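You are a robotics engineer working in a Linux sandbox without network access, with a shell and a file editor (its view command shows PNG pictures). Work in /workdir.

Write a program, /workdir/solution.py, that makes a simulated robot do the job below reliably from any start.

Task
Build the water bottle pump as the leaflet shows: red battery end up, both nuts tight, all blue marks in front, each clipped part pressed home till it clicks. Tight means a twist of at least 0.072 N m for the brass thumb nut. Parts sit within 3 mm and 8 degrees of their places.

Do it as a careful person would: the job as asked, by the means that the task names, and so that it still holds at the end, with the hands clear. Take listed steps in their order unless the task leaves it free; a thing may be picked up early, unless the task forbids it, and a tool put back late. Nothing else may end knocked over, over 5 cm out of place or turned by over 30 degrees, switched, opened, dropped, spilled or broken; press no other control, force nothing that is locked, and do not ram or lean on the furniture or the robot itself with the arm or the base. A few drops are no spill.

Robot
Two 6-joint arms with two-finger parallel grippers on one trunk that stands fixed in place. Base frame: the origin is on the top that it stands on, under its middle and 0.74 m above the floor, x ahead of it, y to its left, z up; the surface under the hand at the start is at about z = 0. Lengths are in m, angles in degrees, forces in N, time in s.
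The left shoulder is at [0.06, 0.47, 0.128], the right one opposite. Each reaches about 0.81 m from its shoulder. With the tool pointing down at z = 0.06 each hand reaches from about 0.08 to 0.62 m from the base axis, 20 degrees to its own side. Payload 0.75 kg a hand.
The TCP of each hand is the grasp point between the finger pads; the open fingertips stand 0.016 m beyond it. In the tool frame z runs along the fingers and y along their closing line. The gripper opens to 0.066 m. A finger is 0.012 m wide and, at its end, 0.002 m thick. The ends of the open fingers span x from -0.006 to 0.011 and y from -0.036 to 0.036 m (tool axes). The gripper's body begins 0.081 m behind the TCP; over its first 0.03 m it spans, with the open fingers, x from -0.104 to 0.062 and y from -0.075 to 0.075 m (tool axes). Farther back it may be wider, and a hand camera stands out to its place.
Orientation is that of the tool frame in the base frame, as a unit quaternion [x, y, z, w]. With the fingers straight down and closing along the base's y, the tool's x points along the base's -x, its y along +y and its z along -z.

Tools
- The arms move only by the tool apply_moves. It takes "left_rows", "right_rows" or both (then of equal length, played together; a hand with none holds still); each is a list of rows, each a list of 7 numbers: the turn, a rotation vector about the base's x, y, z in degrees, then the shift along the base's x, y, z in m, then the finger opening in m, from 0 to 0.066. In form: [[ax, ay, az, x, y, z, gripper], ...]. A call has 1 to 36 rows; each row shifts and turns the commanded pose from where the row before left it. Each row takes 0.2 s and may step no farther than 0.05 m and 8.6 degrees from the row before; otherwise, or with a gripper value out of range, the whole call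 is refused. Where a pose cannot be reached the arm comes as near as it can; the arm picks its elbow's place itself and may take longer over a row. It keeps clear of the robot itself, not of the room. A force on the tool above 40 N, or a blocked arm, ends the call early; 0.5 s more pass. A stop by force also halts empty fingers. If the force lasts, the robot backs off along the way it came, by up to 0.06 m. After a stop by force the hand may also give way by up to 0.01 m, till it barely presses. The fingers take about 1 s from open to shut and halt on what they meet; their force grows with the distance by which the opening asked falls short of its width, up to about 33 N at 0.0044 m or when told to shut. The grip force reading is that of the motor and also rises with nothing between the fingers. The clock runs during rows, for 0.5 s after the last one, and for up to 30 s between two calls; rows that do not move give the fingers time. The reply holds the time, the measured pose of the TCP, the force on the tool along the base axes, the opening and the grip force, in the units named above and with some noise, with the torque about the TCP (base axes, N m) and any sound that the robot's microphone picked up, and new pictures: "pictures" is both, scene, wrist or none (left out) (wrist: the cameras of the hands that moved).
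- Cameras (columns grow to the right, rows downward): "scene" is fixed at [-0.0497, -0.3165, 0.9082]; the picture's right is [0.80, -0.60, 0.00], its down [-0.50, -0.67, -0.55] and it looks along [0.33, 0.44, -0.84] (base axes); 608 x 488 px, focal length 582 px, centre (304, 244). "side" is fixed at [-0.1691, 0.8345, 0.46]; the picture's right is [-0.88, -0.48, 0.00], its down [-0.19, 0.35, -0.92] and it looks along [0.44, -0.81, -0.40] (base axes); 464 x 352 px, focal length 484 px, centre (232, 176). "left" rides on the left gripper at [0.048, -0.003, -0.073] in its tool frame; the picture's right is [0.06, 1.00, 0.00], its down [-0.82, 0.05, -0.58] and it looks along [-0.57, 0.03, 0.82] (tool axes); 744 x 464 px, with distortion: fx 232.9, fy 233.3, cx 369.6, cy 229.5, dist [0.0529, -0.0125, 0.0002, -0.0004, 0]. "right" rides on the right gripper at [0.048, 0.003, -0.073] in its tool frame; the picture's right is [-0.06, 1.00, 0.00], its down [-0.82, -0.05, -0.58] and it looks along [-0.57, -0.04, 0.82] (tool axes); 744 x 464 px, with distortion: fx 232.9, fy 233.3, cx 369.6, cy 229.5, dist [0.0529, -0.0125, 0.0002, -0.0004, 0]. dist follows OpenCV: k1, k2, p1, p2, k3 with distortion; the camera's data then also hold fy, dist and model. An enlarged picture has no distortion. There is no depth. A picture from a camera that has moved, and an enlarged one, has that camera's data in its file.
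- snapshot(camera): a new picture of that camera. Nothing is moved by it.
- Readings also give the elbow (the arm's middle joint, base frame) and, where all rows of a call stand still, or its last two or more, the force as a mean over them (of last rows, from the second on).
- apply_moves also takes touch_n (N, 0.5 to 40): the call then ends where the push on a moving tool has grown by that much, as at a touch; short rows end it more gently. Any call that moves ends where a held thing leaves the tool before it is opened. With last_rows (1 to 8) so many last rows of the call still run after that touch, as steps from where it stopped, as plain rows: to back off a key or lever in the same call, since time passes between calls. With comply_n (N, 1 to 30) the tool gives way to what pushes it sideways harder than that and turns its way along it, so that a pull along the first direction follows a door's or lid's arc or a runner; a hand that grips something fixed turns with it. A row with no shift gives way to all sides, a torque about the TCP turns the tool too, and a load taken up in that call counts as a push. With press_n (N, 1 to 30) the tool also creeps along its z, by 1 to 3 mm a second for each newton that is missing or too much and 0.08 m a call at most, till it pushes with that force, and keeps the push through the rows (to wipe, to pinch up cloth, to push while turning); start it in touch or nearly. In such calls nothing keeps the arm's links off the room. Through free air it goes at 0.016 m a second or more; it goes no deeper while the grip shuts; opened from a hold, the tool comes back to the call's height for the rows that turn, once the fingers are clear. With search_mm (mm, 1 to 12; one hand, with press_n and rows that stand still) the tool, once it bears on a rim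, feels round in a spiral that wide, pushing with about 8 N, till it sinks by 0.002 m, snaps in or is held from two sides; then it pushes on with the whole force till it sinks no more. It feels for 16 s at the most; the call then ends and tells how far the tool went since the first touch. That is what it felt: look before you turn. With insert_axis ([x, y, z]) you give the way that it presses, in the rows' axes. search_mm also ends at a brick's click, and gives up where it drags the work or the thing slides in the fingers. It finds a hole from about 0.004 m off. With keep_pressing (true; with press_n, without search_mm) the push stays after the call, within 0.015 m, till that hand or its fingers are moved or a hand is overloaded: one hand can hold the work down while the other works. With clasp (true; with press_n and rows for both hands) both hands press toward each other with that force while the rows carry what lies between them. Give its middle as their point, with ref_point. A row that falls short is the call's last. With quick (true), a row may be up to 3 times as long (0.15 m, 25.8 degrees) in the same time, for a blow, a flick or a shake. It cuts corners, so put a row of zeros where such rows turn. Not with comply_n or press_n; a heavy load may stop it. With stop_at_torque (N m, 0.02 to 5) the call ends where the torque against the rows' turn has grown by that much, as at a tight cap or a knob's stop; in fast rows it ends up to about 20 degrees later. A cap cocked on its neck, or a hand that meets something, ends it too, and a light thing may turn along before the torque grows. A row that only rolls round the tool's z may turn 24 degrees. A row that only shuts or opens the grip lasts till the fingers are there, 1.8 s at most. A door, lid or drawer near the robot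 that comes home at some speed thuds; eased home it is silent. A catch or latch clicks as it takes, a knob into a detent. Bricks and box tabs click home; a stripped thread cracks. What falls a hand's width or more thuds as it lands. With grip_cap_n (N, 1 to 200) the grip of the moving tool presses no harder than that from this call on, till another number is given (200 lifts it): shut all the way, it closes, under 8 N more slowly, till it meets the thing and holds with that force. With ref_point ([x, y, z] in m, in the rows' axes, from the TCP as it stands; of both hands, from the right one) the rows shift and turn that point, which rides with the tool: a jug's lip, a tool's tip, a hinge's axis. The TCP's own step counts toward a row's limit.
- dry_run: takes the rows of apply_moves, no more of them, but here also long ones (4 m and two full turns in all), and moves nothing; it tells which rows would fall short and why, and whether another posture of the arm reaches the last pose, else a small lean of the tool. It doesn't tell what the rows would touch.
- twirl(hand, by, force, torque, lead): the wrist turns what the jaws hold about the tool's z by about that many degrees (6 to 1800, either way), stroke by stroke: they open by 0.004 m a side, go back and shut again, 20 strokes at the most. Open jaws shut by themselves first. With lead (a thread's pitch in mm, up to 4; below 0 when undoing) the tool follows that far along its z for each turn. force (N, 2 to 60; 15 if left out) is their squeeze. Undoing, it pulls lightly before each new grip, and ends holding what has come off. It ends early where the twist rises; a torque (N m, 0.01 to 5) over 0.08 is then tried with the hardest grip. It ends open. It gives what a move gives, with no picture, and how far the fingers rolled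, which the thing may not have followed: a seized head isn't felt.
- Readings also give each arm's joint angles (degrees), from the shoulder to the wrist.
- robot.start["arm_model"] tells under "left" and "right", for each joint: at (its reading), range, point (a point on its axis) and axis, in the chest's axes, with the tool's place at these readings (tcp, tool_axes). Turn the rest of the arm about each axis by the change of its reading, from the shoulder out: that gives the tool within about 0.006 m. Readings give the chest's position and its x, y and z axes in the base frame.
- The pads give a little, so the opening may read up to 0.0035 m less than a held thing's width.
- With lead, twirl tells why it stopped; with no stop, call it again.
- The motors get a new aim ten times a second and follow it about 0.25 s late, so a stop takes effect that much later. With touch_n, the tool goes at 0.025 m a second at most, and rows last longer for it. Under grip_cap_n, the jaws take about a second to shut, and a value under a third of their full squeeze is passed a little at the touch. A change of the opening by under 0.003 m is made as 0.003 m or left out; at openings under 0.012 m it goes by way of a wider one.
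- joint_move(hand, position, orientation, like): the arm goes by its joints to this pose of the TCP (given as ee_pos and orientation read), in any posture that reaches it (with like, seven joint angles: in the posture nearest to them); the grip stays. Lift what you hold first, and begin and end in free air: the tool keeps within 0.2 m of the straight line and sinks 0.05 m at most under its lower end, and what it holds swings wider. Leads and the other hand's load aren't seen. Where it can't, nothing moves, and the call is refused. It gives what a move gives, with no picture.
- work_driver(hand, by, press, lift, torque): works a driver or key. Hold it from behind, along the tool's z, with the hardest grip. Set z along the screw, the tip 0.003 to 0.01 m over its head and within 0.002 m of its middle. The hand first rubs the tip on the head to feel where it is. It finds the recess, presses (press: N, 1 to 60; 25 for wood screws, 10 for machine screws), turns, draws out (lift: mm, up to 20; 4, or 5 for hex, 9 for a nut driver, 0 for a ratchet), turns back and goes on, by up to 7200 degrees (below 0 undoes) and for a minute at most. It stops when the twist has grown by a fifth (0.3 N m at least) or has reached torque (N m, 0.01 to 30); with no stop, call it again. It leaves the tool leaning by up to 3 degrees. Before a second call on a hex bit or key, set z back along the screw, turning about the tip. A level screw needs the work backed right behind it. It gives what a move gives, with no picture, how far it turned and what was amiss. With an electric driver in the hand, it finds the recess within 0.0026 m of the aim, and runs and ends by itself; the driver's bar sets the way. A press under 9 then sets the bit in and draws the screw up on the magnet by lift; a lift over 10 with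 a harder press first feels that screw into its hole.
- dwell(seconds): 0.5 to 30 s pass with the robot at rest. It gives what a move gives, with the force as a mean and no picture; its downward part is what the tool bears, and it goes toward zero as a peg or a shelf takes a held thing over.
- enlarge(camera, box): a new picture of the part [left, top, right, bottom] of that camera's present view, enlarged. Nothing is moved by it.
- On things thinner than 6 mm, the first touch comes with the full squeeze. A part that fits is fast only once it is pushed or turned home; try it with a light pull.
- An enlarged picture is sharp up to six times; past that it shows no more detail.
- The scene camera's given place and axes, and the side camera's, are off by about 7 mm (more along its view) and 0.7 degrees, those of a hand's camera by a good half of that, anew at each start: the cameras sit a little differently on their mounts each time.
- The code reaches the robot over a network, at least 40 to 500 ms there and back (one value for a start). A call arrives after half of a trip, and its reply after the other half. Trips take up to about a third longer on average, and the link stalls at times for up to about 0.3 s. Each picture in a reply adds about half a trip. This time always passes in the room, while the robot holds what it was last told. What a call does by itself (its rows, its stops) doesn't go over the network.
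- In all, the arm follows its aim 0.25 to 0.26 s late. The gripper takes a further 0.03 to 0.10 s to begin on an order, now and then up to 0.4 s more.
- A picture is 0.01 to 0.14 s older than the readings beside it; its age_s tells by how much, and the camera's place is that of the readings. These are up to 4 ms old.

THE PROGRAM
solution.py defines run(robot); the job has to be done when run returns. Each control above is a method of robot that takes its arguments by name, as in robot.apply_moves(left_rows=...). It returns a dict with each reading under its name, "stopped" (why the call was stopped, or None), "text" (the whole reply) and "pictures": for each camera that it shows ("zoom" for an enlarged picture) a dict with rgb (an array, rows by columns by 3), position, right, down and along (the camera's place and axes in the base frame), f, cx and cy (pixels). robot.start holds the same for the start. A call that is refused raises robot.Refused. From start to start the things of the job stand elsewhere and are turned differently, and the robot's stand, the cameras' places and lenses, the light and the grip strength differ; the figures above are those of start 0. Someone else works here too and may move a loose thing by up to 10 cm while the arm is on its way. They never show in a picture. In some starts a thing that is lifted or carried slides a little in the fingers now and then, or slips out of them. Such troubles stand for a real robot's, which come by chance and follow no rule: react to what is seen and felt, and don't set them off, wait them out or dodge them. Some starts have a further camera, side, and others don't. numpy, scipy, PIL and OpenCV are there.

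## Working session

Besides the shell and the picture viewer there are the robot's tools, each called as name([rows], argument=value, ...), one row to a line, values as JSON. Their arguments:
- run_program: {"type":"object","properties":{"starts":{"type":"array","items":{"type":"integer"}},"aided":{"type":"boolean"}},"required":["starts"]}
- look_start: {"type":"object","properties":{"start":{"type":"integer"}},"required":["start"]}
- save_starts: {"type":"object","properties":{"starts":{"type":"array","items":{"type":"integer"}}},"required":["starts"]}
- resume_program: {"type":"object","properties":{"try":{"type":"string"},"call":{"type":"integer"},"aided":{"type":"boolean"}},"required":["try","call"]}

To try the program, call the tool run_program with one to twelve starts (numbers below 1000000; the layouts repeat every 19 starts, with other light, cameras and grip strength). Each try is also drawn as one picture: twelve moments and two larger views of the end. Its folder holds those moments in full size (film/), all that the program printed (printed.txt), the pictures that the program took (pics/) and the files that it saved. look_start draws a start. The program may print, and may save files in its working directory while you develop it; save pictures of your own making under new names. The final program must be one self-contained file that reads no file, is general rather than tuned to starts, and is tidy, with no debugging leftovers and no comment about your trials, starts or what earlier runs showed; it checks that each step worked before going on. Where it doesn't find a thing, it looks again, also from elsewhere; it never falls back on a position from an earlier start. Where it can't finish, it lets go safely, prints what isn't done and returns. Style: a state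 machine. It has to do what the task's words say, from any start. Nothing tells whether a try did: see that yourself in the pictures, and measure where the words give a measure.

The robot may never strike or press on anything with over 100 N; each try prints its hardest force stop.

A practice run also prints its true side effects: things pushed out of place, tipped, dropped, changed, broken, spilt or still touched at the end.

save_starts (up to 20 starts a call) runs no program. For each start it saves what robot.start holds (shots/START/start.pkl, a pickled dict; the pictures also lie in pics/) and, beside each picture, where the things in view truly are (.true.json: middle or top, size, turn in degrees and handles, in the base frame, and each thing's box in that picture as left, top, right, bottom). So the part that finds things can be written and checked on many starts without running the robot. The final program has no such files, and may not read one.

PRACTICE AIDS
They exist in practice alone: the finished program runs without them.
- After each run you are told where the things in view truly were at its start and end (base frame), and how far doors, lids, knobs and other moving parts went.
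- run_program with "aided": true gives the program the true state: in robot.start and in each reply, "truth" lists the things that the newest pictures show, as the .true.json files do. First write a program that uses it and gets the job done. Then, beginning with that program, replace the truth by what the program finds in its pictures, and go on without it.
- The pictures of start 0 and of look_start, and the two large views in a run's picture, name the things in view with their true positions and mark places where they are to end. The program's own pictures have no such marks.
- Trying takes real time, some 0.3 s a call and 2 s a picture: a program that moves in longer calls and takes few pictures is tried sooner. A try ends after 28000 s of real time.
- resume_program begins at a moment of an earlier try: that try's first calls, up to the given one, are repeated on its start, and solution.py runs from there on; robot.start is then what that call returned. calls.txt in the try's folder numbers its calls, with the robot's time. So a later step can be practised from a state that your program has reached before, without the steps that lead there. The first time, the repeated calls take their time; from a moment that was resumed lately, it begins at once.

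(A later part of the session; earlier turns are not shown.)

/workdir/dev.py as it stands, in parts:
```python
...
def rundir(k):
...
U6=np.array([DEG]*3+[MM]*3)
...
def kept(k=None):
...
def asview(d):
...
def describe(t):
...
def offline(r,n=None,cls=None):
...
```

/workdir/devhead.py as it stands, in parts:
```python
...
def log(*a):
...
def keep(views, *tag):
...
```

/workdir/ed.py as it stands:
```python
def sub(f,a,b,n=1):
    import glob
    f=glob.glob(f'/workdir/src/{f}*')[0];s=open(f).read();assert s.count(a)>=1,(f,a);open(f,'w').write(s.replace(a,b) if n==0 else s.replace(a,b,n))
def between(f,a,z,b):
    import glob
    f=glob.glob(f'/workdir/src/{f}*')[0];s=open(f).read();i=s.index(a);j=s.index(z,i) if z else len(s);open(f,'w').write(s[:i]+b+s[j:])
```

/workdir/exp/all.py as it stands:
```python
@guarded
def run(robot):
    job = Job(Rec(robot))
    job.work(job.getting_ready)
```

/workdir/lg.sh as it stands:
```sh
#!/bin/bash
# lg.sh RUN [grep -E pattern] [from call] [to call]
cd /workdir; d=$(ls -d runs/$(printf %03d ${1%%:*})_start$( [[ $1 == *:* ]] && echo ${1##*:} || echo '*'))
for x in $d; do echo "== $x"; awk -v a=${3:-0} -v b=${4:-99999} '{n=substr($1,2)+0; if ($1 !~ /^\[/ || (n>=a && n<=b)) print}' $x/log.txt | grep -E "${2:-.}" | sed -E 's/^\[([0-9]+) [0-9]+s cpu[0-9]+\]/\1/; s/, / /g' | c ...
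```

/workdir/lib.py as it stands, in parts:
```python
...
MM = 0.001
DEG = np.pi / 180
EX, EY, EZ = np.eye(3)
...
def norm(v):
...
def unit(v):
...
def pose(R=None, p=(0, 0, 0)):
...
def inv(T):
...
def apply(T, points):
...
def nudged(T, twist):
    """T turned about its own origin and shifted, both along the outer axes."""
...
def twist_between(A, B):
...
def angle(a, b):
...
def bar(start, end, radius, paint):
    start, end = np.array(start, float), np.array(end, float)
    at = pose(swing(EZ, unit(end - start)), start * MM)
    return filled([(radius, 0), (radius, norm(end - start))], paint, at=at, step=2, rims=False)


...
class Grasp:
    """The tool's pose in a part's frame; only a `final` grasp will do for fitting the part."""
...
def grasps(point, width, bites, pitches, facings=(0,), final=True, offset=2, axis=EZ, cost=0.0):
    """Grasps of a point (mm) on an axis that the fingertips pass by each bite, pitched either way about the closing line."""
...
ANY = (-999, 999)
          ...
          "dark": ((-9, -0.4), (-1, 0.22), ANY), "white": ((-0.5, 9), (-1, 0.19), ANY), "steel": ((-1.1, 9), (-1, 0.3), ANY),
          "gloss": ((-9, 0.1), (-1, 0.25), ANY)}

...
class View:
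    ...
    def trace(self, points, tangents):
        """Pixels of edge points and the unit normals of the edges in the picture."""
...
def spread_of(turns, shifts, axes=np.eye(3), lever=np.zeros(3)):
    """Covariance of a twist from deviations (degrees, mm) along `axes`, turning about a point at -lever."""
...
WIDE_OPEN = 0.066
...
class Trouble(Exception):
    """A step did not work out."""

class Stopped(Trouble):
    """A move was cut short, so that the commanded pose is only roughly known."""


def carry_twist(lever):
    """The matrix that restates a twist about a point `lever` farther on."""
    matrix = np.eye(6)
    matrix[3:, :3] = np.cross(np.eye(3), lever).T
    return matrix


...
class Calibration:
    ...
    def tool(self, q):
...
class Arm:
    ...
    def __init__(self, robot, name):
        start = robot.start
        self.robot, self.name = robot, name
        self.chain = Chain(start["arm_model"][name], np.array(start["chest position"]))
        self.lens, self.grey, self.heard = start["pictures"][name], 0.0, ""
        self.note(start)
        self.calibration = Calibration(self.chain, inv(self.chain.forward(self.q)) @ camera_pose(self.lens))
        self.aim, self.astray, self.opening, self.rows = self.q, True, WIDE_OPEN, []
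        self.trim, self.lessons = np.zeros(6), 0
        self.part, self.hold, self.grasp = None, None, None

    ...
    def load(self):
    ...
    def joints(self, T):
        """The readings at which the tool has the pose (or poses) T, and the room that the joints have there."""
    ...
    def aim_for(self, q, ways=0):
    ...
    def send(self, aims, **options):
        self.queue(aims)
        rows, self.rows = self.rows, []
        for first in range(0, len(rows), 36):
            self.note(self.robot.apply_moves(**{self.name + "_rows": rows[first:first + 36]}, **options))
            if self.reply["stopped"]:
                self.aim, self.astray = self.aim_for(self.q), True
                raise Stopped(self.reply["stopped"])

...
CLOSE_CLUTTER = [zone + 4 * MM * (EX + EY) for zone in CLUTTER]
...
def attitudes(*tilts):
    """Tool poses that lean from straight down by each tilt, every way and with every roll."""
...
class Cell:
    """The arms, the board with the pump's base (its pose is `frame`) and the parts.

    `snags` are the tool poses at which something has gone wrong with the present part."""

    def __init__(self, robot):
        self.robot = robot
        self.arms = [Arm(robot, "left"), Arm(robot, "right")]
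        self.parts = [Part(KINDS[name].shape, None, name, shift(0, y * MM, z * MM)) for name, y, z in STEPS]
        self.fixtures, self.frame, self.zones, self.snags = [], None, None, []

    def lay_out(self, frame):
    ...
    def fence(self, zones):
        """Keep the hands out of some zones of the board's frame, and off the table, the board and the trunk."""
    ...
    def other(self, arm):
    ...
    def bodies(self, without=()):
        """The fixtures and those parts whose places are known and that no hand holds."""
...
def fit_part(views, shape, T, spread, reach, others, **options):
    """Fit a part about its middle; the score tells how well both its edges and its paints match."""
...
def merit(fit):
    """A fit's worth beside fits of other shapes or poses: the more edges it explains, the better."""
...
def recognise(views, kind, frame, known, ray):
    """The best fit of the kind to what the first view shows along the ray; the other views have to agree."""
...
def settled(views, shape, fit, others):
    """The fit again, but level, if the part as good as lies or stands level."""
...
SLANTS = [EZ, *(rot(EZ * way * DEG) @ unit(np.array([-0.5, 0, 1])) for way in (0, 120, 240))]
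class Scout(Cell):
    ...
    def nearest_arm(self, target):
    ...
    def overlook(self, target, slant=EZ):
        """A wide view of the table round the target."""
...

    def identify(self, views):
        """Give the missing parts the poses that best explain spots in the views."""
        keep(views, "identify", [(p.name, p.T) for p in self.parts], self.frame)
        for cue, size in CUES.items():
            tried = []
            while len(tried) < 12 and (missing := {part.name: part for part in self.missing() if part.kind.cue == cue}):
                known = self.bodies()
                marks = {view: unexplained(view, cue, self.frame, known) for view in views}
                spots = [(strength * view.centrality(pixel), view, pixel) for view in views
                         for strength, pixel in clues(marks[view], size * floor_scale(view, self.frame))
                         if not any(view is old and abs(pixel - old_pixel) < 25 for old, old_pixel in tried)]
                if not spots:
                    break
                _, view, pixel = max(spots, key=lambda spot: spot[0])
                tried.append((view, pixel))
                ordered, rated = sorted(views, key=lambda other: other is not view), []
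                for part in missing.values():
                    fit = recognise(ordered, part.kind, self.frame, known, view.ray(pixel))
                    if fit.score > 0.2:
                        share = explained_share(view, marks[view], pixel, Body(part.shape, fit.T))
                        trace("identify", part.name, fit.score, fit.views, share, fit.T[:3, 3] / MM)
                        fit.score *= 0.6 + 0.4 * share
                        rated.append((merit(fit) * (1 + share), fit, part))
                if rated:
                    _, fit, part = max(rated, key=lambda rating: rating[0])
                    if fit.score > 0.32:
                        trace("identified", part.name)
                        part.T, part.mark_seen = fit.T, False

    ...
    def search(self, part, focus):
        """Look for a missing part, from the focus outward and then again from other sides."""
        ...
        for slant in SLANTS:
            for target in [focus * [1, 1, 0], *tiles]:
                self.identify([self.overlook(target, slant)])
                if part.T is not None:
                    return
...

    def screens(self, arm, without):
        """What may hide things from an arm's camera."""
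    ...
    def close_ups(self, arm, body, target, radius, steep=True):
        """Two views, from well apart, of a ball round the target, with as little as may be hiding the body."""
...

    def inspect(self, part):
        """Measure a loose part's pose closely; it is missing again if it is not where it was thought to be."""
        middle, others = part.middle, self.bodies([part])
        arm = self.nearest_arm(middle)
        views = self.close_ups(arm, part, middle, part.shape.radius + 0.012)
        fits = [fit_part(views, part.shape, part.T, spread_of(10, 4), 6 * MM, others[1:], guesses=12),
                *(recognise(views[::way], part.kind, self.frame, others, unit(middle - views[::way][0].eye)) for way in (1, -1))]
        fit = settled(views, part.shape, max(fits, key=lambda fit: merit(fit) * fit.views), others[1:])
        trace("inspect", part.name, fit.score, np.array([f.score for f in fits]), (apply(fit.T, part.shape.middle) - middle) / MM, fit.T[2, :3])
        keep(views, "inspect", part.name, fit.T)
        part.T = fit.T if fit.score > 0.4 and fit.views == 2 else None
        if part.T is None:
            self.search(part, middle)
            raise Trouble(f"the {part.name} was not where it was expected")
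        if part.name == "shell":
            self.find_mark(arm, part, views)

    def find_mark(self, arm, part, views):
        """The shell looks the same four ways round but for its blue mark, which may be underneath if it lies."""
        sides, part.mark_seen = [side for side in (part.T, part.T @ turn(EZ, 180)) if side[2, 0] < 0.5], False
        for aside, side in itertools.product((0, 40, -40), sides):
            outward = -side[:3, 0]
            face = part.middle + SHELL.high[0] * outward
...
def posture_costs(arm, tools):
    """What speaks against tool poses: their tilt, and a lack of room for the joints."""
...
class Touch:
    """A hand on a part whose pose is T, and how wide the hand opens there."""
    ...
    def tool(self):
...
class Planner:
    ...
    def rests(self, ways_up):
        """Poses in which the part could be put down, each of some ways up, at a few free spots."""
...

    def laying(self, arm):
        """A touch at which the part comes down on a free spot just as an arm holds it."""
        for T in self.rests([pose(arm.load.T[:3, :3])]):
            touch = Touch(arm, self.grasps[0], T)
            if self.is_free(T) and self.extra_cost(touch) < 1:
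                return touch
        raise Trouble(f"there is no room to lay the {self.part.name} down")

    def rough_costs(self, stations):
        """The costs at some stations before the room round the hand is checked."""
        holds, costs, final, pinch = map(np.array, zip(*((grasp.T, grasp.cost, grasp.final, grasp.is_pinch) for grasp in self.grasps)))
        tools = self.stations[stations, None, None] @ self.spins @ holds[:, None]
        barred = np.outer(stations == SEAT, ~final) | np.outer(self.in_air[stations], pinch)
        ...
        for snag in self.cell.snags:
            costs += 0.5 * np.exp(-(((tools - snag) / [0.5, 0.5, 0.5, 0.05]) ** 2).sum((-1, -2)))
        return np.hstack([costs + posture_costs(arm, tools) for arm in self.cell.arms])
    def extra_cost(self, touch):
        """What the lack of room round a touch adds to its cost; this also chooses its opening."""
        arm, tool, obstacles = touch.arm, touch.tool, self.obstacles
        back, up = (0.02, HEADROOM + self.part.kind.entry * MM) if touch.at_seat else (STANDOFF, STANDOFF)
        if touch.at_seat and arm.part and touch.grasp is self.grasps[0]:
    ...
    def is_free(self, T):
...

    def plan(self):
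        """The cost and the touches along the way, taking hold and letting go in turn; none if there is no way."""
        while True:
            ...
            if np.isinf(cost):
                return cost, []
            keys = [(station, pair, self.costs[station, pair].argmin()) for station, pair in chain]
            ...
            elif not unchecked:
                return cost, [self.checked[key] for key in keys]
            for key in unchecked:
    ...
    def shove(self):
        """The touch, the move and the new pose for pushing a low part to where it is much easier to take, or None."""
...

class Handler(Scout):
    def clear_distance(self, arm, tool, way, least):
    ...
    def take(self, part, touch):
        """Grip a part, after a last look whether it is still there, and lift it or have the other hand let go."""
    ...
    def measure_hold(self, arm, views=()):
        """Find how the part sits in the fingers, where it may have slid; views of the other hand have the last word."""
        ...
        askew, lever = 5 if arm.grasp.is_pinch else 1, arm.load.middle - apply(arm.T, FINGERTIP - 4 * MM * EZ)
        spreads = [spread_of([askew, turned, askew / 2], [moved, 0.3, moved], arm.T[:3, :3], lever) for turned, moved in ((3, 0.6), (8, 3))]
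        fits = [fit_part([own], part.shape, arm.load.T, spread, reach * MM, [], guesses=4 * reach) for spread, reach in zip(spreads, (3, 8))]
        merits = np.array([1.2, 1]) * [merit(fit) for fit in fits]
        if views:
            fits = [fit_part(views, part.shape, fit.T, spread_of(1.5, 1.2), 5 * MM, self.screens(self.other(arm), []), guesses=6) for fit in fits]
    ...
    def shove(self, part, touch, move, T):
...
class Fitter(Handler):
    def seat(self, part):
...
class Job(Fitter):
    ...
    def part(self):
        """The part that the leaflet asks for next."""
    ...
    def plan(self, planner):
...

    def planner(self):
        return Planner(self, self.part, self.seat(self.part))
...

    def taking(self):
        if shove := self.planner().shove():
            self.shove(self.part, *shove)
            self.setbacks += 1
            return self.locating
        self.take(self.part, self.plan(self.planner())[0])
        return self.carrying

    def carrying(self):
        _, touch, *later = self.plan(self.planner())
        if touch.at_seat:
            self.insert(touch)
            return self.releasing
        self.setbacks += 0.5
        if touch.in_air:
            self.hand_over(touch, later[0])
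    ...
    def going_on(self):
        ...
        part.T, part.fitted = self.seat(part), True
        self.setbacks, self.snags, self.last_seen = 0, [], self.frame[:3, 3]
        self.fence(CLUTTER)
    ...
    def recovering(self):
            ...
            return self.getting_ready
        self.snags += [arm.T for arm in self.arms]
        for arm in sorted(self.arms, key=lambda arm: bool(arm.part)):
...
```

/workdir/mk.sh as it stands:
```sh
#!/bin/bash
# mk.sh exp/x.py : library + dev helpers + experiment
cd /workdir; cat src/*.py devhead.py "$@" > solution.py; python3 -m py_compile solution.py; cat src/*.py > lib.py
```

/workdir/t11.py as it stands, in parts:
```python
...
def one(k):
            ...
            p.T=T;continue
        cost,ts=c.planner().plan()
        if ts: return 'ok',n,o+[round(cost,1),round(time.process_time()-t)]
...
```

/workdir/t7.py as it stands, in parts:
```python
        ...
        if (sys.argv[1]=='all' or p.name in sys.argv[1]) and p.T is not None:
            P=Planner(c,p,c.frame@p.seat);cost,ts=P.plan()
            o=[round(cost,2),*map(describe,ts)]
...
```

View /workdir/v/a.png

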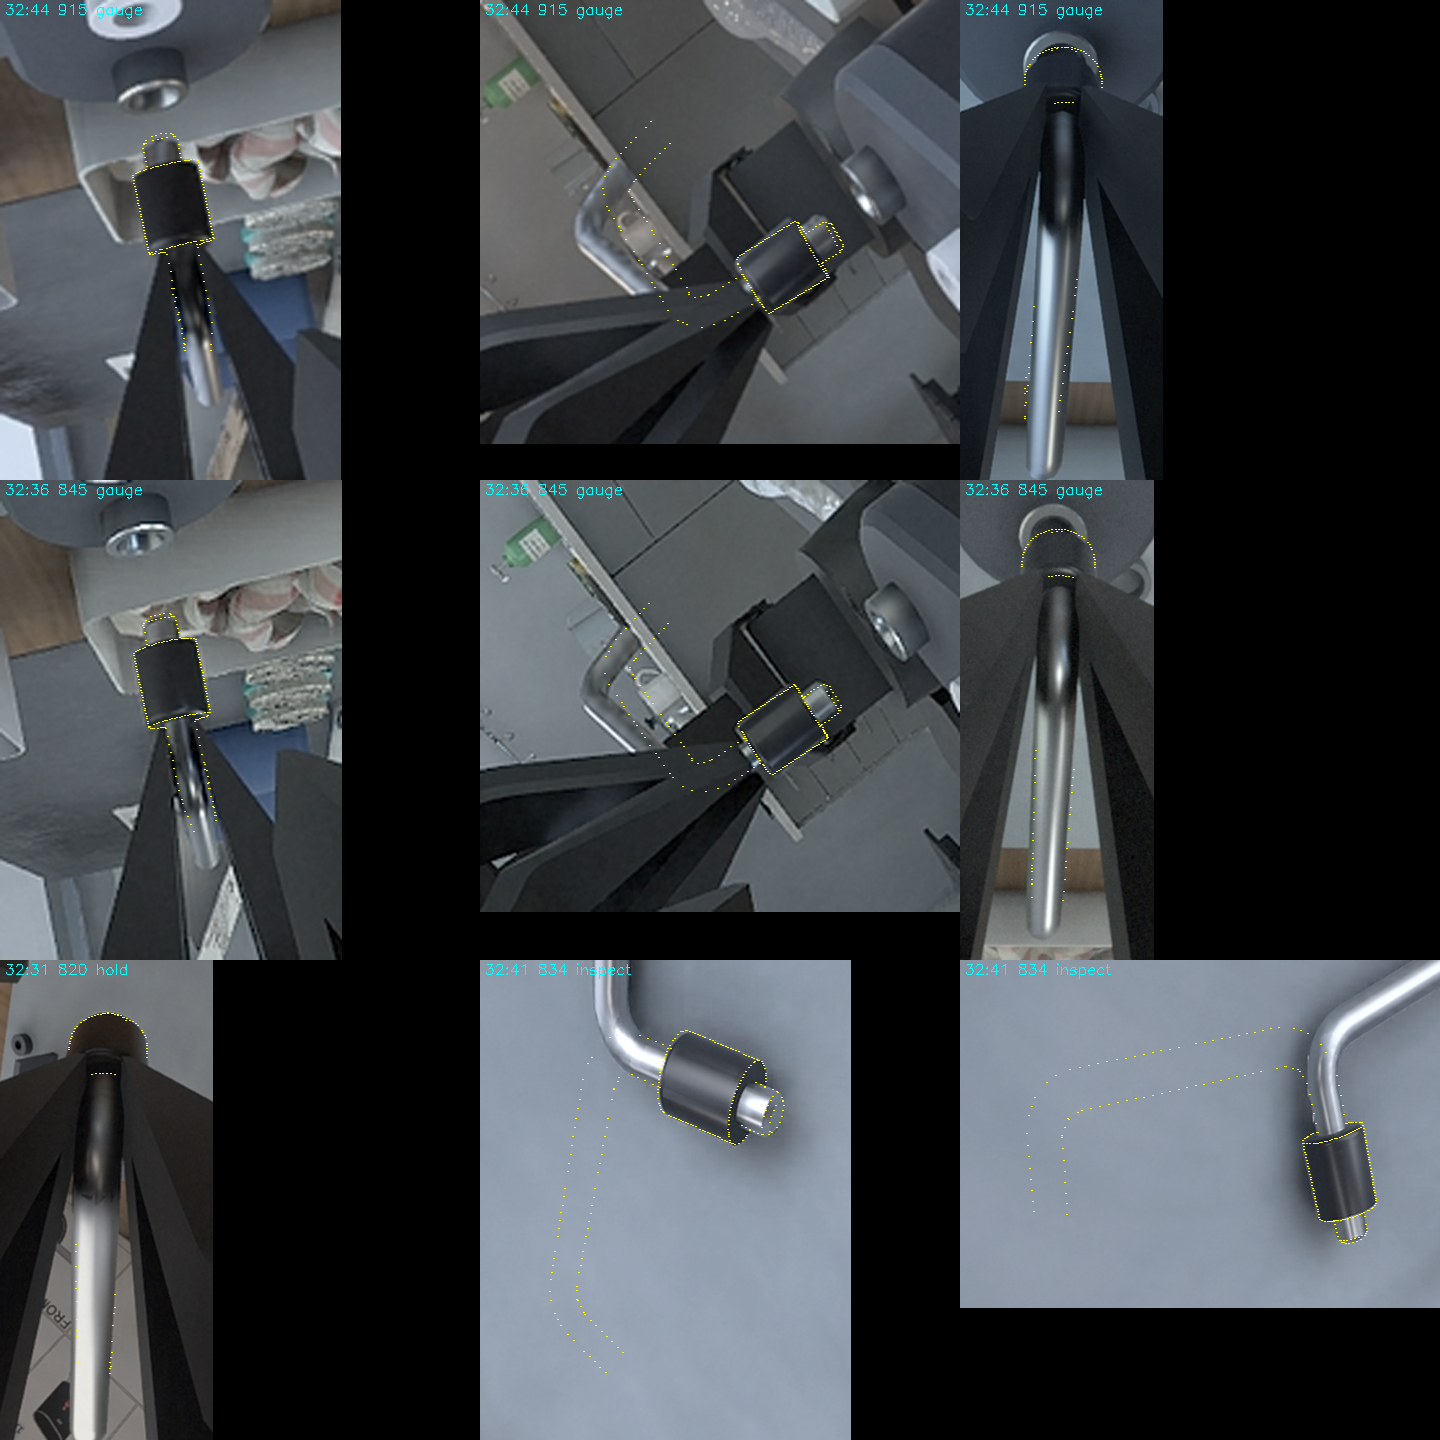

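```bash
cd /workdir; W=150 ./lg.sh 32:41 "(identif|inspect).* (spacer|spout)" | head -40; grep -h "inspect" runs/032_*/log.txt runs/026_*/log.txt | awk '$6<0.56{print $5,$6}' | sort | awk '{a[$1]=a[$1]" "$2} END{for(k in a)print k,a[k]}'; cat /tmp/t11a.txt
```

```text
== runs/032_start41
76 identify spacer 0.307 1 0.771 [233.66 175.67 21.08]
76 identify spout 0.249 1 0.633 [268.99 128.45 6.8]
76 identify spout 0.605 1 0.268 [312.91 -102.1 8.73]
76 identified spout
76 identify spacer 0.378 1 0.058 [200.03 -197.51 14.84]
76 identify spacer 0.457 2 0.743 [379.79 -92.19 21.26]
76 identified spacer
76 identify spacer 0.806 1 0.997 [316.27 305.98 7.71]
76 identified spacer
286 inspect spacer 0.773 [0.77 0.77 0.78] [-0.11 -0.06 1.32] [0.0 -0.0 1.0]
331 inspect spacer 0.317 [0.27 0.3 0.28] [3.13 -0.83 -6.43] [-1.0 -0.0 0.0]
333 identify spacer 0.364 1 0.648 [440.22 -127.6 8.25]
333 identify spacer 0.341 1 0.813 [441.19 -122.85 12.1]
333 identify spacer 0.339 1 0.813 [441.24 -122.82 11.5]
333 identify spacer 0.305 1 0.0 [345.56 -220.62 15.29]
335 identify spacer 0.397 1 0.525 [381.84 -93.37 13.57]
335 identified spacer
341 inspect spacer 0.336 [0.3 0.34 0.31] [-0.56 2.34 -0.51] [-1.0 0.0 -0.0]
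343 identify spacer 0.357 1 0.622 [442.73 -122.51 6.1]
343 identify spacer 0.372 1 0.63 [442.6 -123.13 11.86]
343 identify spacer 0.372 1 0.63 [442.6 -123.13 11.85]
345 identify spacer 0.392 1 0.591 [384.04 -90.96 13.37]
345 identified spacer
351 inspect spacer 0.345 [0.32 0.29 0.31] [-3.31 -1.33 3.77] [-1.0 0.0 -0.0]
353 identify spacer 0.358 1 0.828 [385.41 -90.47 13.48]
353 identified spacer
359 inspect spacer 0.328 [0.33 0.27 0.32] [-3.15 -1.65 -0.72] [-1.0 0.0 -0.0]
361 identify spacer 0.367 1 0.623 [383.81 -89.55 12.54]
361 identify spacer 0.383 1 0.623 [441.86 -122.96 10.67]
361 identified spacer
367 inspect spacer 0.321 [0.29 0.27 0.32] [-2.5 -1.8 1.05] [-1.0 0.0 -0.0]
369 identify spacer 0.353 1 0.817 [383.5 -89.46 13.76]
369 identified spacer
375 inspect spacer 0.352 [0.31 0.31 0.37] [-2.05 -2.18 -1.07] [-1.0 0.0 -0.0]
377 identify spacer 0.392 1 0.815 [383.45 -89.29 14.08]
377 identified spacer
383 inspect spacer 0.341 [0.32 0.34 0.32] [-4.24 -2.0 -8.1] [-1.0 -0.0 0.09]
385 identify spacer 0.322 1 0.826 [383.87 -89.74 16.29]
385 identify spacer 0.333 1 0.819 [383.68 -89.32 13.47]
spacer  0.317 0.321 0.328 0.336 0.341 0.345 0.352 0.546
nut  0.0 0.0 0.0 0.0 0.0 0.0 0.019 0.482
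key  0.494 0.546
lid  0.502 0.512 0.547
motor  0.131 0.401 0.516 0.516
circuit  0.483
spout  0.388 0.433 0.461 0.465 0.515 0.532 0.533 0.555
shell  0.31 0.33 0.348 0.349 0.356 0.374 0.374 0.453 0.525 0.544
valve  0.304 0.519
head  0.509 0.523
```

```bash
cd /workdir && export OMP_NUM_THREADS=1 OPENBLAS_NUM_THREADS=1 && python3 - <<'EOF'
from ed import *
sub('d_vision','"gloss": ((-9, 0.1), (-1, 0.25), ANY)','"gloss": ((-9, 0.1), (-1, 0.55), ANY)')
sub('b_shapes','paint, at=at, step=2, rims=False)','paint, at=at, step=1.2, rims=False)')
between('i_handle','        spreads = [spread_of([askew','        if views:','''        fits = [fit_part([own], part.shape, arm.load.T, spread_of([askew, turned, askew / 2], [moved, 0.3, moved], arm.T[:3, :3], lever),
                         reach * MM, [], guesses=4 * reach) for turned, moved, reach in SLIDES.values()]
        merits = np.array([odds * merit(fit) for odds, fit in zip(SLIDES, fits)])
''')
sub('i_handle','''class Handler(Scout):''','''# By their odds: how far a part may have turned (degrees) and moved (mm) in the fingers, and how far (mm) it is sought.
SLIDES = {1.2: (3, 0.6, 3), 1.15: (0.3, 1.5, 4), 1: (8, 3, 8)}


class Handler(Scout):''')
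between('g_find','    def inspect(self','    def find_mark','''    def inspect(self, part):
        """Measure a loose part's pose closely, anew if it is off the pictures' middle; seek it if it is not there at all."""
        others = self.bodies([part])
        for _ in range(3):
            middle, arm = part.middle, self.nearest_arm(part.middle)
            views = self.close_ups(arm, part, middle, part.shape.radius + 0.012)
            fits = [fit_part(views, part.shape, part.T, spread_of(10, 4), 6 * MM, others[1:], guesses=12),
                    *(recognise(views[::way], part.kind, self.frame, others, unit(middle - views[::way][0].eye)) for way in (1, -1))]
            fit = settled(views, part.shape, max(fits, key=lambda fit: merit(fit) * fit.views ** 0.25), others[1:])
            trace("inspect", part.name, fit.score, np.array([f.score for f in fits]), (apply(fit.T, part.shape.middle) - middle) / MM, fit.T[2, :3])
            keep(views, "inspect", part.name, fit.T)
            if fit.score < (0.28 if self.is_doubted(middle) else 0.4):
                part.T, self.doubted = None, [*self.doubted, middle]
                self.search(part, middle)
                raise Trouble(f"the {part.name} was not where it was expected")
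            part.T = fit.T
            if fit.views == 2 and norm(part.middle - middle) < 0.015:
                break
        if part.name == "shell":
            self.find_mark(arm, part, views)

''')
sub('g_find','''    def identify(self, views):
        """Give the missing parts the poses that best explain spots in the views."""''','''    def is_doubted(self, place):
        return any(norm(place - old) < 0.02 for old in self.doubted)

    def identify(self, views, choosy=True):
        """Give the missing parts the poses that best explain spots in the views; if `choosy`, not at doubted places."""''')
sub('g_find','''                    if fit.score > 0.2:
                        share''','''                    if fit.score > 0.2 and not (choosy and fit.score < 0.55 and self.is_doubted(apply(fit.T, part.shape.middle))):
                        share''')
sub('g_find','self.identify([self.overlook(target, slant)])','self.identify([self.overlook(target, slant)], choosy=slant is SLANTS[0])')
sub('f_cell','''    `snags` are the tool poses at which something has gone wrong with the present part."""''','''    `snags` are the tool poses near which something has gone wrong with the present part,
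    and `doubted` the places at which a close look did not show it."""''')
sub('f_cell','self.fixtures, self.frame, self.zones, self.snags = [], None, None, []','self.fixtures, self.frame, self.zones, self.snags, self.doubted = [], None, None, [], []')
sub('k_job','self.setbacks, self.snags, self.last_seen = 0, [], self.frame[:3, 3]','self.setbacks, self.snags, self.doubted, self.last_seen = 0, [], [], self.frame[:3, 3]')
sub('k_job','self.snags += [arm.T for arm in self.arms]','self.snags += [arm.calibration.tool(arm.goal) for arm in self.arms]')
sub('h_plan','costs += 0.5 * np.exp(-(((tools - snag) / [0.5, 0.5, 0.5, 0.05])','costs += 0.7 * np.exp(-(((tools - snag) / [0.5, 0.5, 0.5, 0.06])')
sub('e_arm','self.aim, self.astray, self.opening, self.rows = self.q, True, WIDE_OPEN, []','self.aim, self.goal, self.astray, self.opening, self.rows = self.q, self.q, True, WIDE_OPEN, []')
sub('e_arm','''        self.trim, self.lessons = np.zeros(6), 0
        if self.astray:''','''        self.trim, self.lessons, self.goal = np.zeros(6), 0, path[-1]
        if self.astray:''')
sub('e_arm','''            if self.reply["stopped"]:
                self.aim, self.astray = self.aim_for(self.q), True
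                raise Stopped(self.reply["stopped"])''','''            if self.reply["stopped"] or "out of reach" in self.reply["text"]:
                self.aim, self.astray = self.aim_for(self.q), True
                raise Trouble(self.reply["stopped"] or f"the {self.name} arm has fallen short")''')
between('e_arm','class Stopped','def carry_twist','')
between('h_plan','    def laying(self','    def rough_costs','''    def laying(self, arm):
        """A touch at which the part that an arm holds comes down on a free spot, as flat as the hand can lay it."""
        shape, ways_up = self.part.shape, {}
        for T in attitudes(0, 15, 30, 45, 60) @ pose(arm.hold[:3, :3]):
            ways_up.setdefault(tuple(T[2, :3].round(2)), T)
        for T in self.rests(sorted(ways_up.values(), key=lambda T: ((shape.middle - shape.hull) @ T[2, :3]).max())):
            touch = Touch(arm, self.grasps[0], T)
            if posture_costs(arm, touch.tool[None])[0] < 1 and self.is_free(T) and self.extra_cost(touch) < 1:
                return touch
        raise Trouble(f"there is no room to lay the {self.part.name} down")

''')
between('k_job','    def plan(self','    def planner','')
between('k_job','    def taking(self','        if touch.at_seat','''    def taking(self):
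        if shove := self.planner().shove():
            self.shove(self.part, *shove)
            self.setbacks += 0.5
            return self.locating
        if not (touches := self.planner().plan()):
            self.fence(CLOSE_CLUTTER)
            raise Trouble(f"there is no way to bring the {self.part.name} to its seat")
        self.take(self.part, touches[0])
        return self.carrying

    def carrying(self):
        planner = self.planner()
        touch, *later = planner.plan()[1:] or [planner.laying(self.holder)]
''')
sub('h_plan','''"""The cost and the touches along the way,''','''"""The touches along the cheapest way,''')
sub('h_plan','''                return cost, []''','''                trace("plan", self.part.name, cost)
                return []''')
sub('h_plan','''                return cost, [self.checked[key] for key in keys]''','''                trace("plan", self.part.name, cost, *(describe(self.checked[key]) for key in keys))
                return [self.checked[key] for key in keys]''')
EOF
grep -n "Stopped" src/*; cat /tmp/t11a.txt
cat > t12.py <<'EOF'
from dev import *
import lib,re,types
# t12.py names RUN:start...
for r in sys.argv[2:]:
    c=offline(r,cls=lib.Job);L=[l for l in open(rundir(r)+'/log.txt') if re.search(r'\] (hold|gauge) ',l)]
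    for l,d in zip(L,[d for d in kept(r) if d['tag'][0] in('hold','gauge')]):
        tag,name,T=d['tag']
        if name not in sys.argv[1] or d['call']>float(os.environ.get('UPTO',9999)): continue
        tw=np.array(eval(re.findall(r'\[[^\]]*\]',l)[-1]));w=float(l.split()[-1])*MM;V=[asview(v) for v in d['views']]
        a=min(c.arms,key=lambda a:np.abs(a.grey-V[-1].grey).sum());tool=V[-1].T@inv(a.calibration.mount)
        k=[p.name for p in c.parts].index(name)
        for i,p in enumerate(c.parts): p.T=c.seat(p) if i<k else None
        c.other(a).part=None;a.q=a.joints(tool)[0];a.width=w;a.part=c.parts[k];a.grasp=Grasp(None,w,0,0);a.hold=prior=nudged(inv(tool)@T,-tw*U6);a.view=lambda p:V[-1]
        o=[];lib.trace=lambda *x:o.extend(x);c.measure_hold(a,V[:-1])
        ch=twist_between(inv(tool)@T,a.hold)/U6
        if np.abs(ch).max()>=float(os.environ.get('MIN',0)): print(r,d['call'],tag,name,round(w/MM),'old',re.search(r'\] (0\.\d+)',l).group(1),tw[[1,3,5]],'new',o[2],round(o[3],2),o[5][[1,3,5]],'pitch',round(angle(a.hold[:3,2],-EZ)/DEG))
EOF
```

```text
(no output)
```

```bash
cd /workdir && export OMP_NUM_THREADS=1 OPENBLAS_NUM_THREADS=1 && sed -i 's/cost,ts=c.planner().plan()/ts=c.planner().plan();cost=len(ts)/' t11.py && sed -i 's/cost,ts=P.plan()/ts=P.plan();cost=P.cheapest()[0]/' t7.py && ./mk.sh exp/all.py && MIN=1 UPTO=916 python3 t12.py spout 32:31 32:32 32:33 32:34 32:36 32:42 32:44 32:46 32:49 26:19 26:20 26:21 26:23 26:24 | awk '!($1=="32:31" && $2>820)'; cat /tmp/t11a.txt
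```

```text
32:31 820 hold spout 6 old 0.515 [13.22  2.03 -0.84] new [1.   0.86 0.83] 0.49 [ 2.2   0.01 -0.28] pitch 2
32:36 845 gauge spout 6 old 0.466 [7.71 1.87 0.09] new [1.   1.17 0.84] 0.49 [ 0.78  4.01 -1.16] pitch 2
32:44 915 gauge spout 6 old 0.373 [11.03  3.6  -1.15] new [1.   1.07 1.  ] 0.57 [-0.94 -0.69 -1.11] pitch 0
32:46 891 hold spout 6 old 0.469 [0.42 0.51 0.01] new [1.   0.83 0.86] 0.55 [ 2.52  0.91 -0.15] pitch 3
26:20 876 hold spout 6 old 0.488 [-1.18 -0.06  0.21] new [1.   0.88 0.9 ] 0.49 [ 3.21  0.78 -0.2 ] pitch 3
26:21 748 gauge spout 6 old 0.521 [ 0.96  0.24 -2.11] new [1.   0.89 0.41] 0.5 [ 5.07  1.37 -2.02] pitch 4
26:24 797 gauge spout 6 old 0.552 [ 4.73  1.86 -0.14] new [1.   0.95 0.42] 0.58 [ 0.66  1.05 -0.43] pitch 3
```

```bash
cd /workdir && export OMP_NUM_THREADS=1 OPENBLAS_NUM_THREADS=1 && python3 - <<'EOF'
from ed import *
between('i_handle','            fits = [fit_part(views, part.shape, fit.T, spread_of(1.5','            merits *=','''            screens = self.screens(self.other(arm), [])
            fits = [max((fit_part(views[::way], part.shape, fit.T, spread_of(1.5, 1.2), 5 * MM, screens, guesses=6) for way in (1, -1)),
                        key=merit) for fit in fits]
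''')
EOF
./mk.sh exp/all.py && time MIN=1 UPTO=916 python3 t12.py spout 32:31 32:32 32:33 32:34 32:36 32:42 32:44 32:46 32:49 26:19 26:20 26:21 26:23 26:24 | awk '!($1=="32:31" && $2>820)'; time MIN=1.5 python3 t12.py valve,battery,head,motor,spacer,circuit,nut,shell,lid,ring,key 32:32 32:33 32:34 32:46 32:49;  cat /tmp/t11a.txt
```

```text
32:31 820 hold spout 6 old 0.515 [13.22  2.03 -0.84] new [1.   0.86 0.83] 0.49 [ 2.2   0.01 -0.28] pitch 2
32:32 802 gauge spout 6 old 0.521 [-3.75 -1.23 -2.96] new [1.   0.82 0.71] 0.52 [-5.51 -1.11 -3.07] pitch 44
32:34 799 gauge spout 6 old 0.546 [ 1.48 -0.24  0.17] new [1.   1.01 0.72] 0.58 [-2.45 -1.26  0.1 ] pitch 1
32:36 845 gauge spout 6 old 0.466 [7.71 1.87 0.09] new [1.   1.43 0.78] 0.64 [-0.67 -0.33 -0.34] pitch 1
32:44 915 gauge spout 6 old 0.373 [11.03  3.6  -1.15] new [1.   1.02 0.92] 0.62 [-0.85 -0.6  -1.11] pitch 1
32:46 891 hold spout 6 old 0.469 [0.42 0.51 0.01] new [1.   0.83 0.86] 0.55 [ 2.52  0.91 -0.15] pitch 3
32:49 901 gauge spout 6 old 0.544 [ 2.25 -0.05  0.47] new [1.   1.01 0.52] 0.56 [-1.55 -0.98  0.14] pitch 0
26:20 876 hold spout 6 old 0.488 [-1.18 -0.06  0.21] new [1.   0.88 0.9 ] 0.49 [ 3.21  0.78 -0.2 ] pitch 3
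26:21 748 gauge spout 6 old 0.521 [ 0.96  0.24 -2.11] new [1.   0.89 0.68] 0.5 [ 5.06  1.37 -2.02] pitch 4
26:24 797 gauge spout 6 old 0.552 [ 4.73  1.86 -0.14] new [1.   0.95 0.42] 0.58 [ 0.67  1.05 -0.44] pitch 3
32:32 183 gauge head 25 old 0.498 [ 0.66  0.58 -0.12] new [1.   0.92 0.84] 0.52 [ 2.19 -0.15  0.4 ] pitch 4
32:32 276 hold spacer 11 old 0.568 [-0.66 -0.49  0.16] new [1.   1.04 0.92] 0.61 [-0.03 -0.97  1.83] pitch 0
32:33 625 hold shell 3 old 0.651 [ 0.27 -0.08 -0.31] new [1.   1.04 0.92] 0.78 [ 0.12  0.57 -0.8 ] pitch 134
32:34 428 gauge nut 13 old 0.581 [0.77 1.   0.62] new [1.   0.92 0.78] 0.65 [ 0.04 -1.25  0.08] pitch 0
32:46 429 hold spacer 10 old 0.498 [-1.26 -1.22  0.01] new [1.   1.   0.89] 0.51 [-0.22 -1.85  2.22] pitch 1
32:49 704 hold shell 2 old 0.524 [-1.84  1.01  1.68] new [1.   1.93 1.41] 0.64 [-0.28  2.97  2.54] pitch 30
real	0m28.926s
user	0m28.382s
sys	0m0.425s

real	0m56.677s
user	0m55.963s
sys	0m0.247s
```

```bash
cd /workdir && export OMP_NUM_THREADS=1 OPENBLAS_NUM_THREADS=1; ps aux | grep t11 | head -4 | cut -c1-150; cat /tmp/t11a.txt /tmp/t11b.txt; python3 - <<'EOF'
from dev import *
import time
for r,n in (('32:31',820),('32:44',907),('32:37',654),('32:35',182)):
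    c=offline(r,n,lib.Job);t=time.process_time();P=c.planner();x=P.laying(c.holder);print(c.part.name,describe(x),x.T[2,:3],time.process_time()-t)
EOF
```

```text
agent    10690  0.0  0.0   4320  2640 ?        S    10:12   0:00 grep t11
spout l(14,10 t45@-140 x@137 p13 c0 o7.0) [ 0.7  -0.28  0.66] 0.9190529040000001
spout l(17,7 t45@130 x@54 p1 c0 o7.0) [ 0.66 -0.26  0.7 ] 0.8809297969999998
shell r(31,-2 t45@120 x@120 p47 c0 o4.0) [ 1.   -0.02 -0.03] 0.530894429
head l(22,2 t45@-100 x@-100 p141 c0 o7.0) [ 0.1  0.  -1. ] 0.492696869cat: /tmp/t11b.txt: No such file or directory
```

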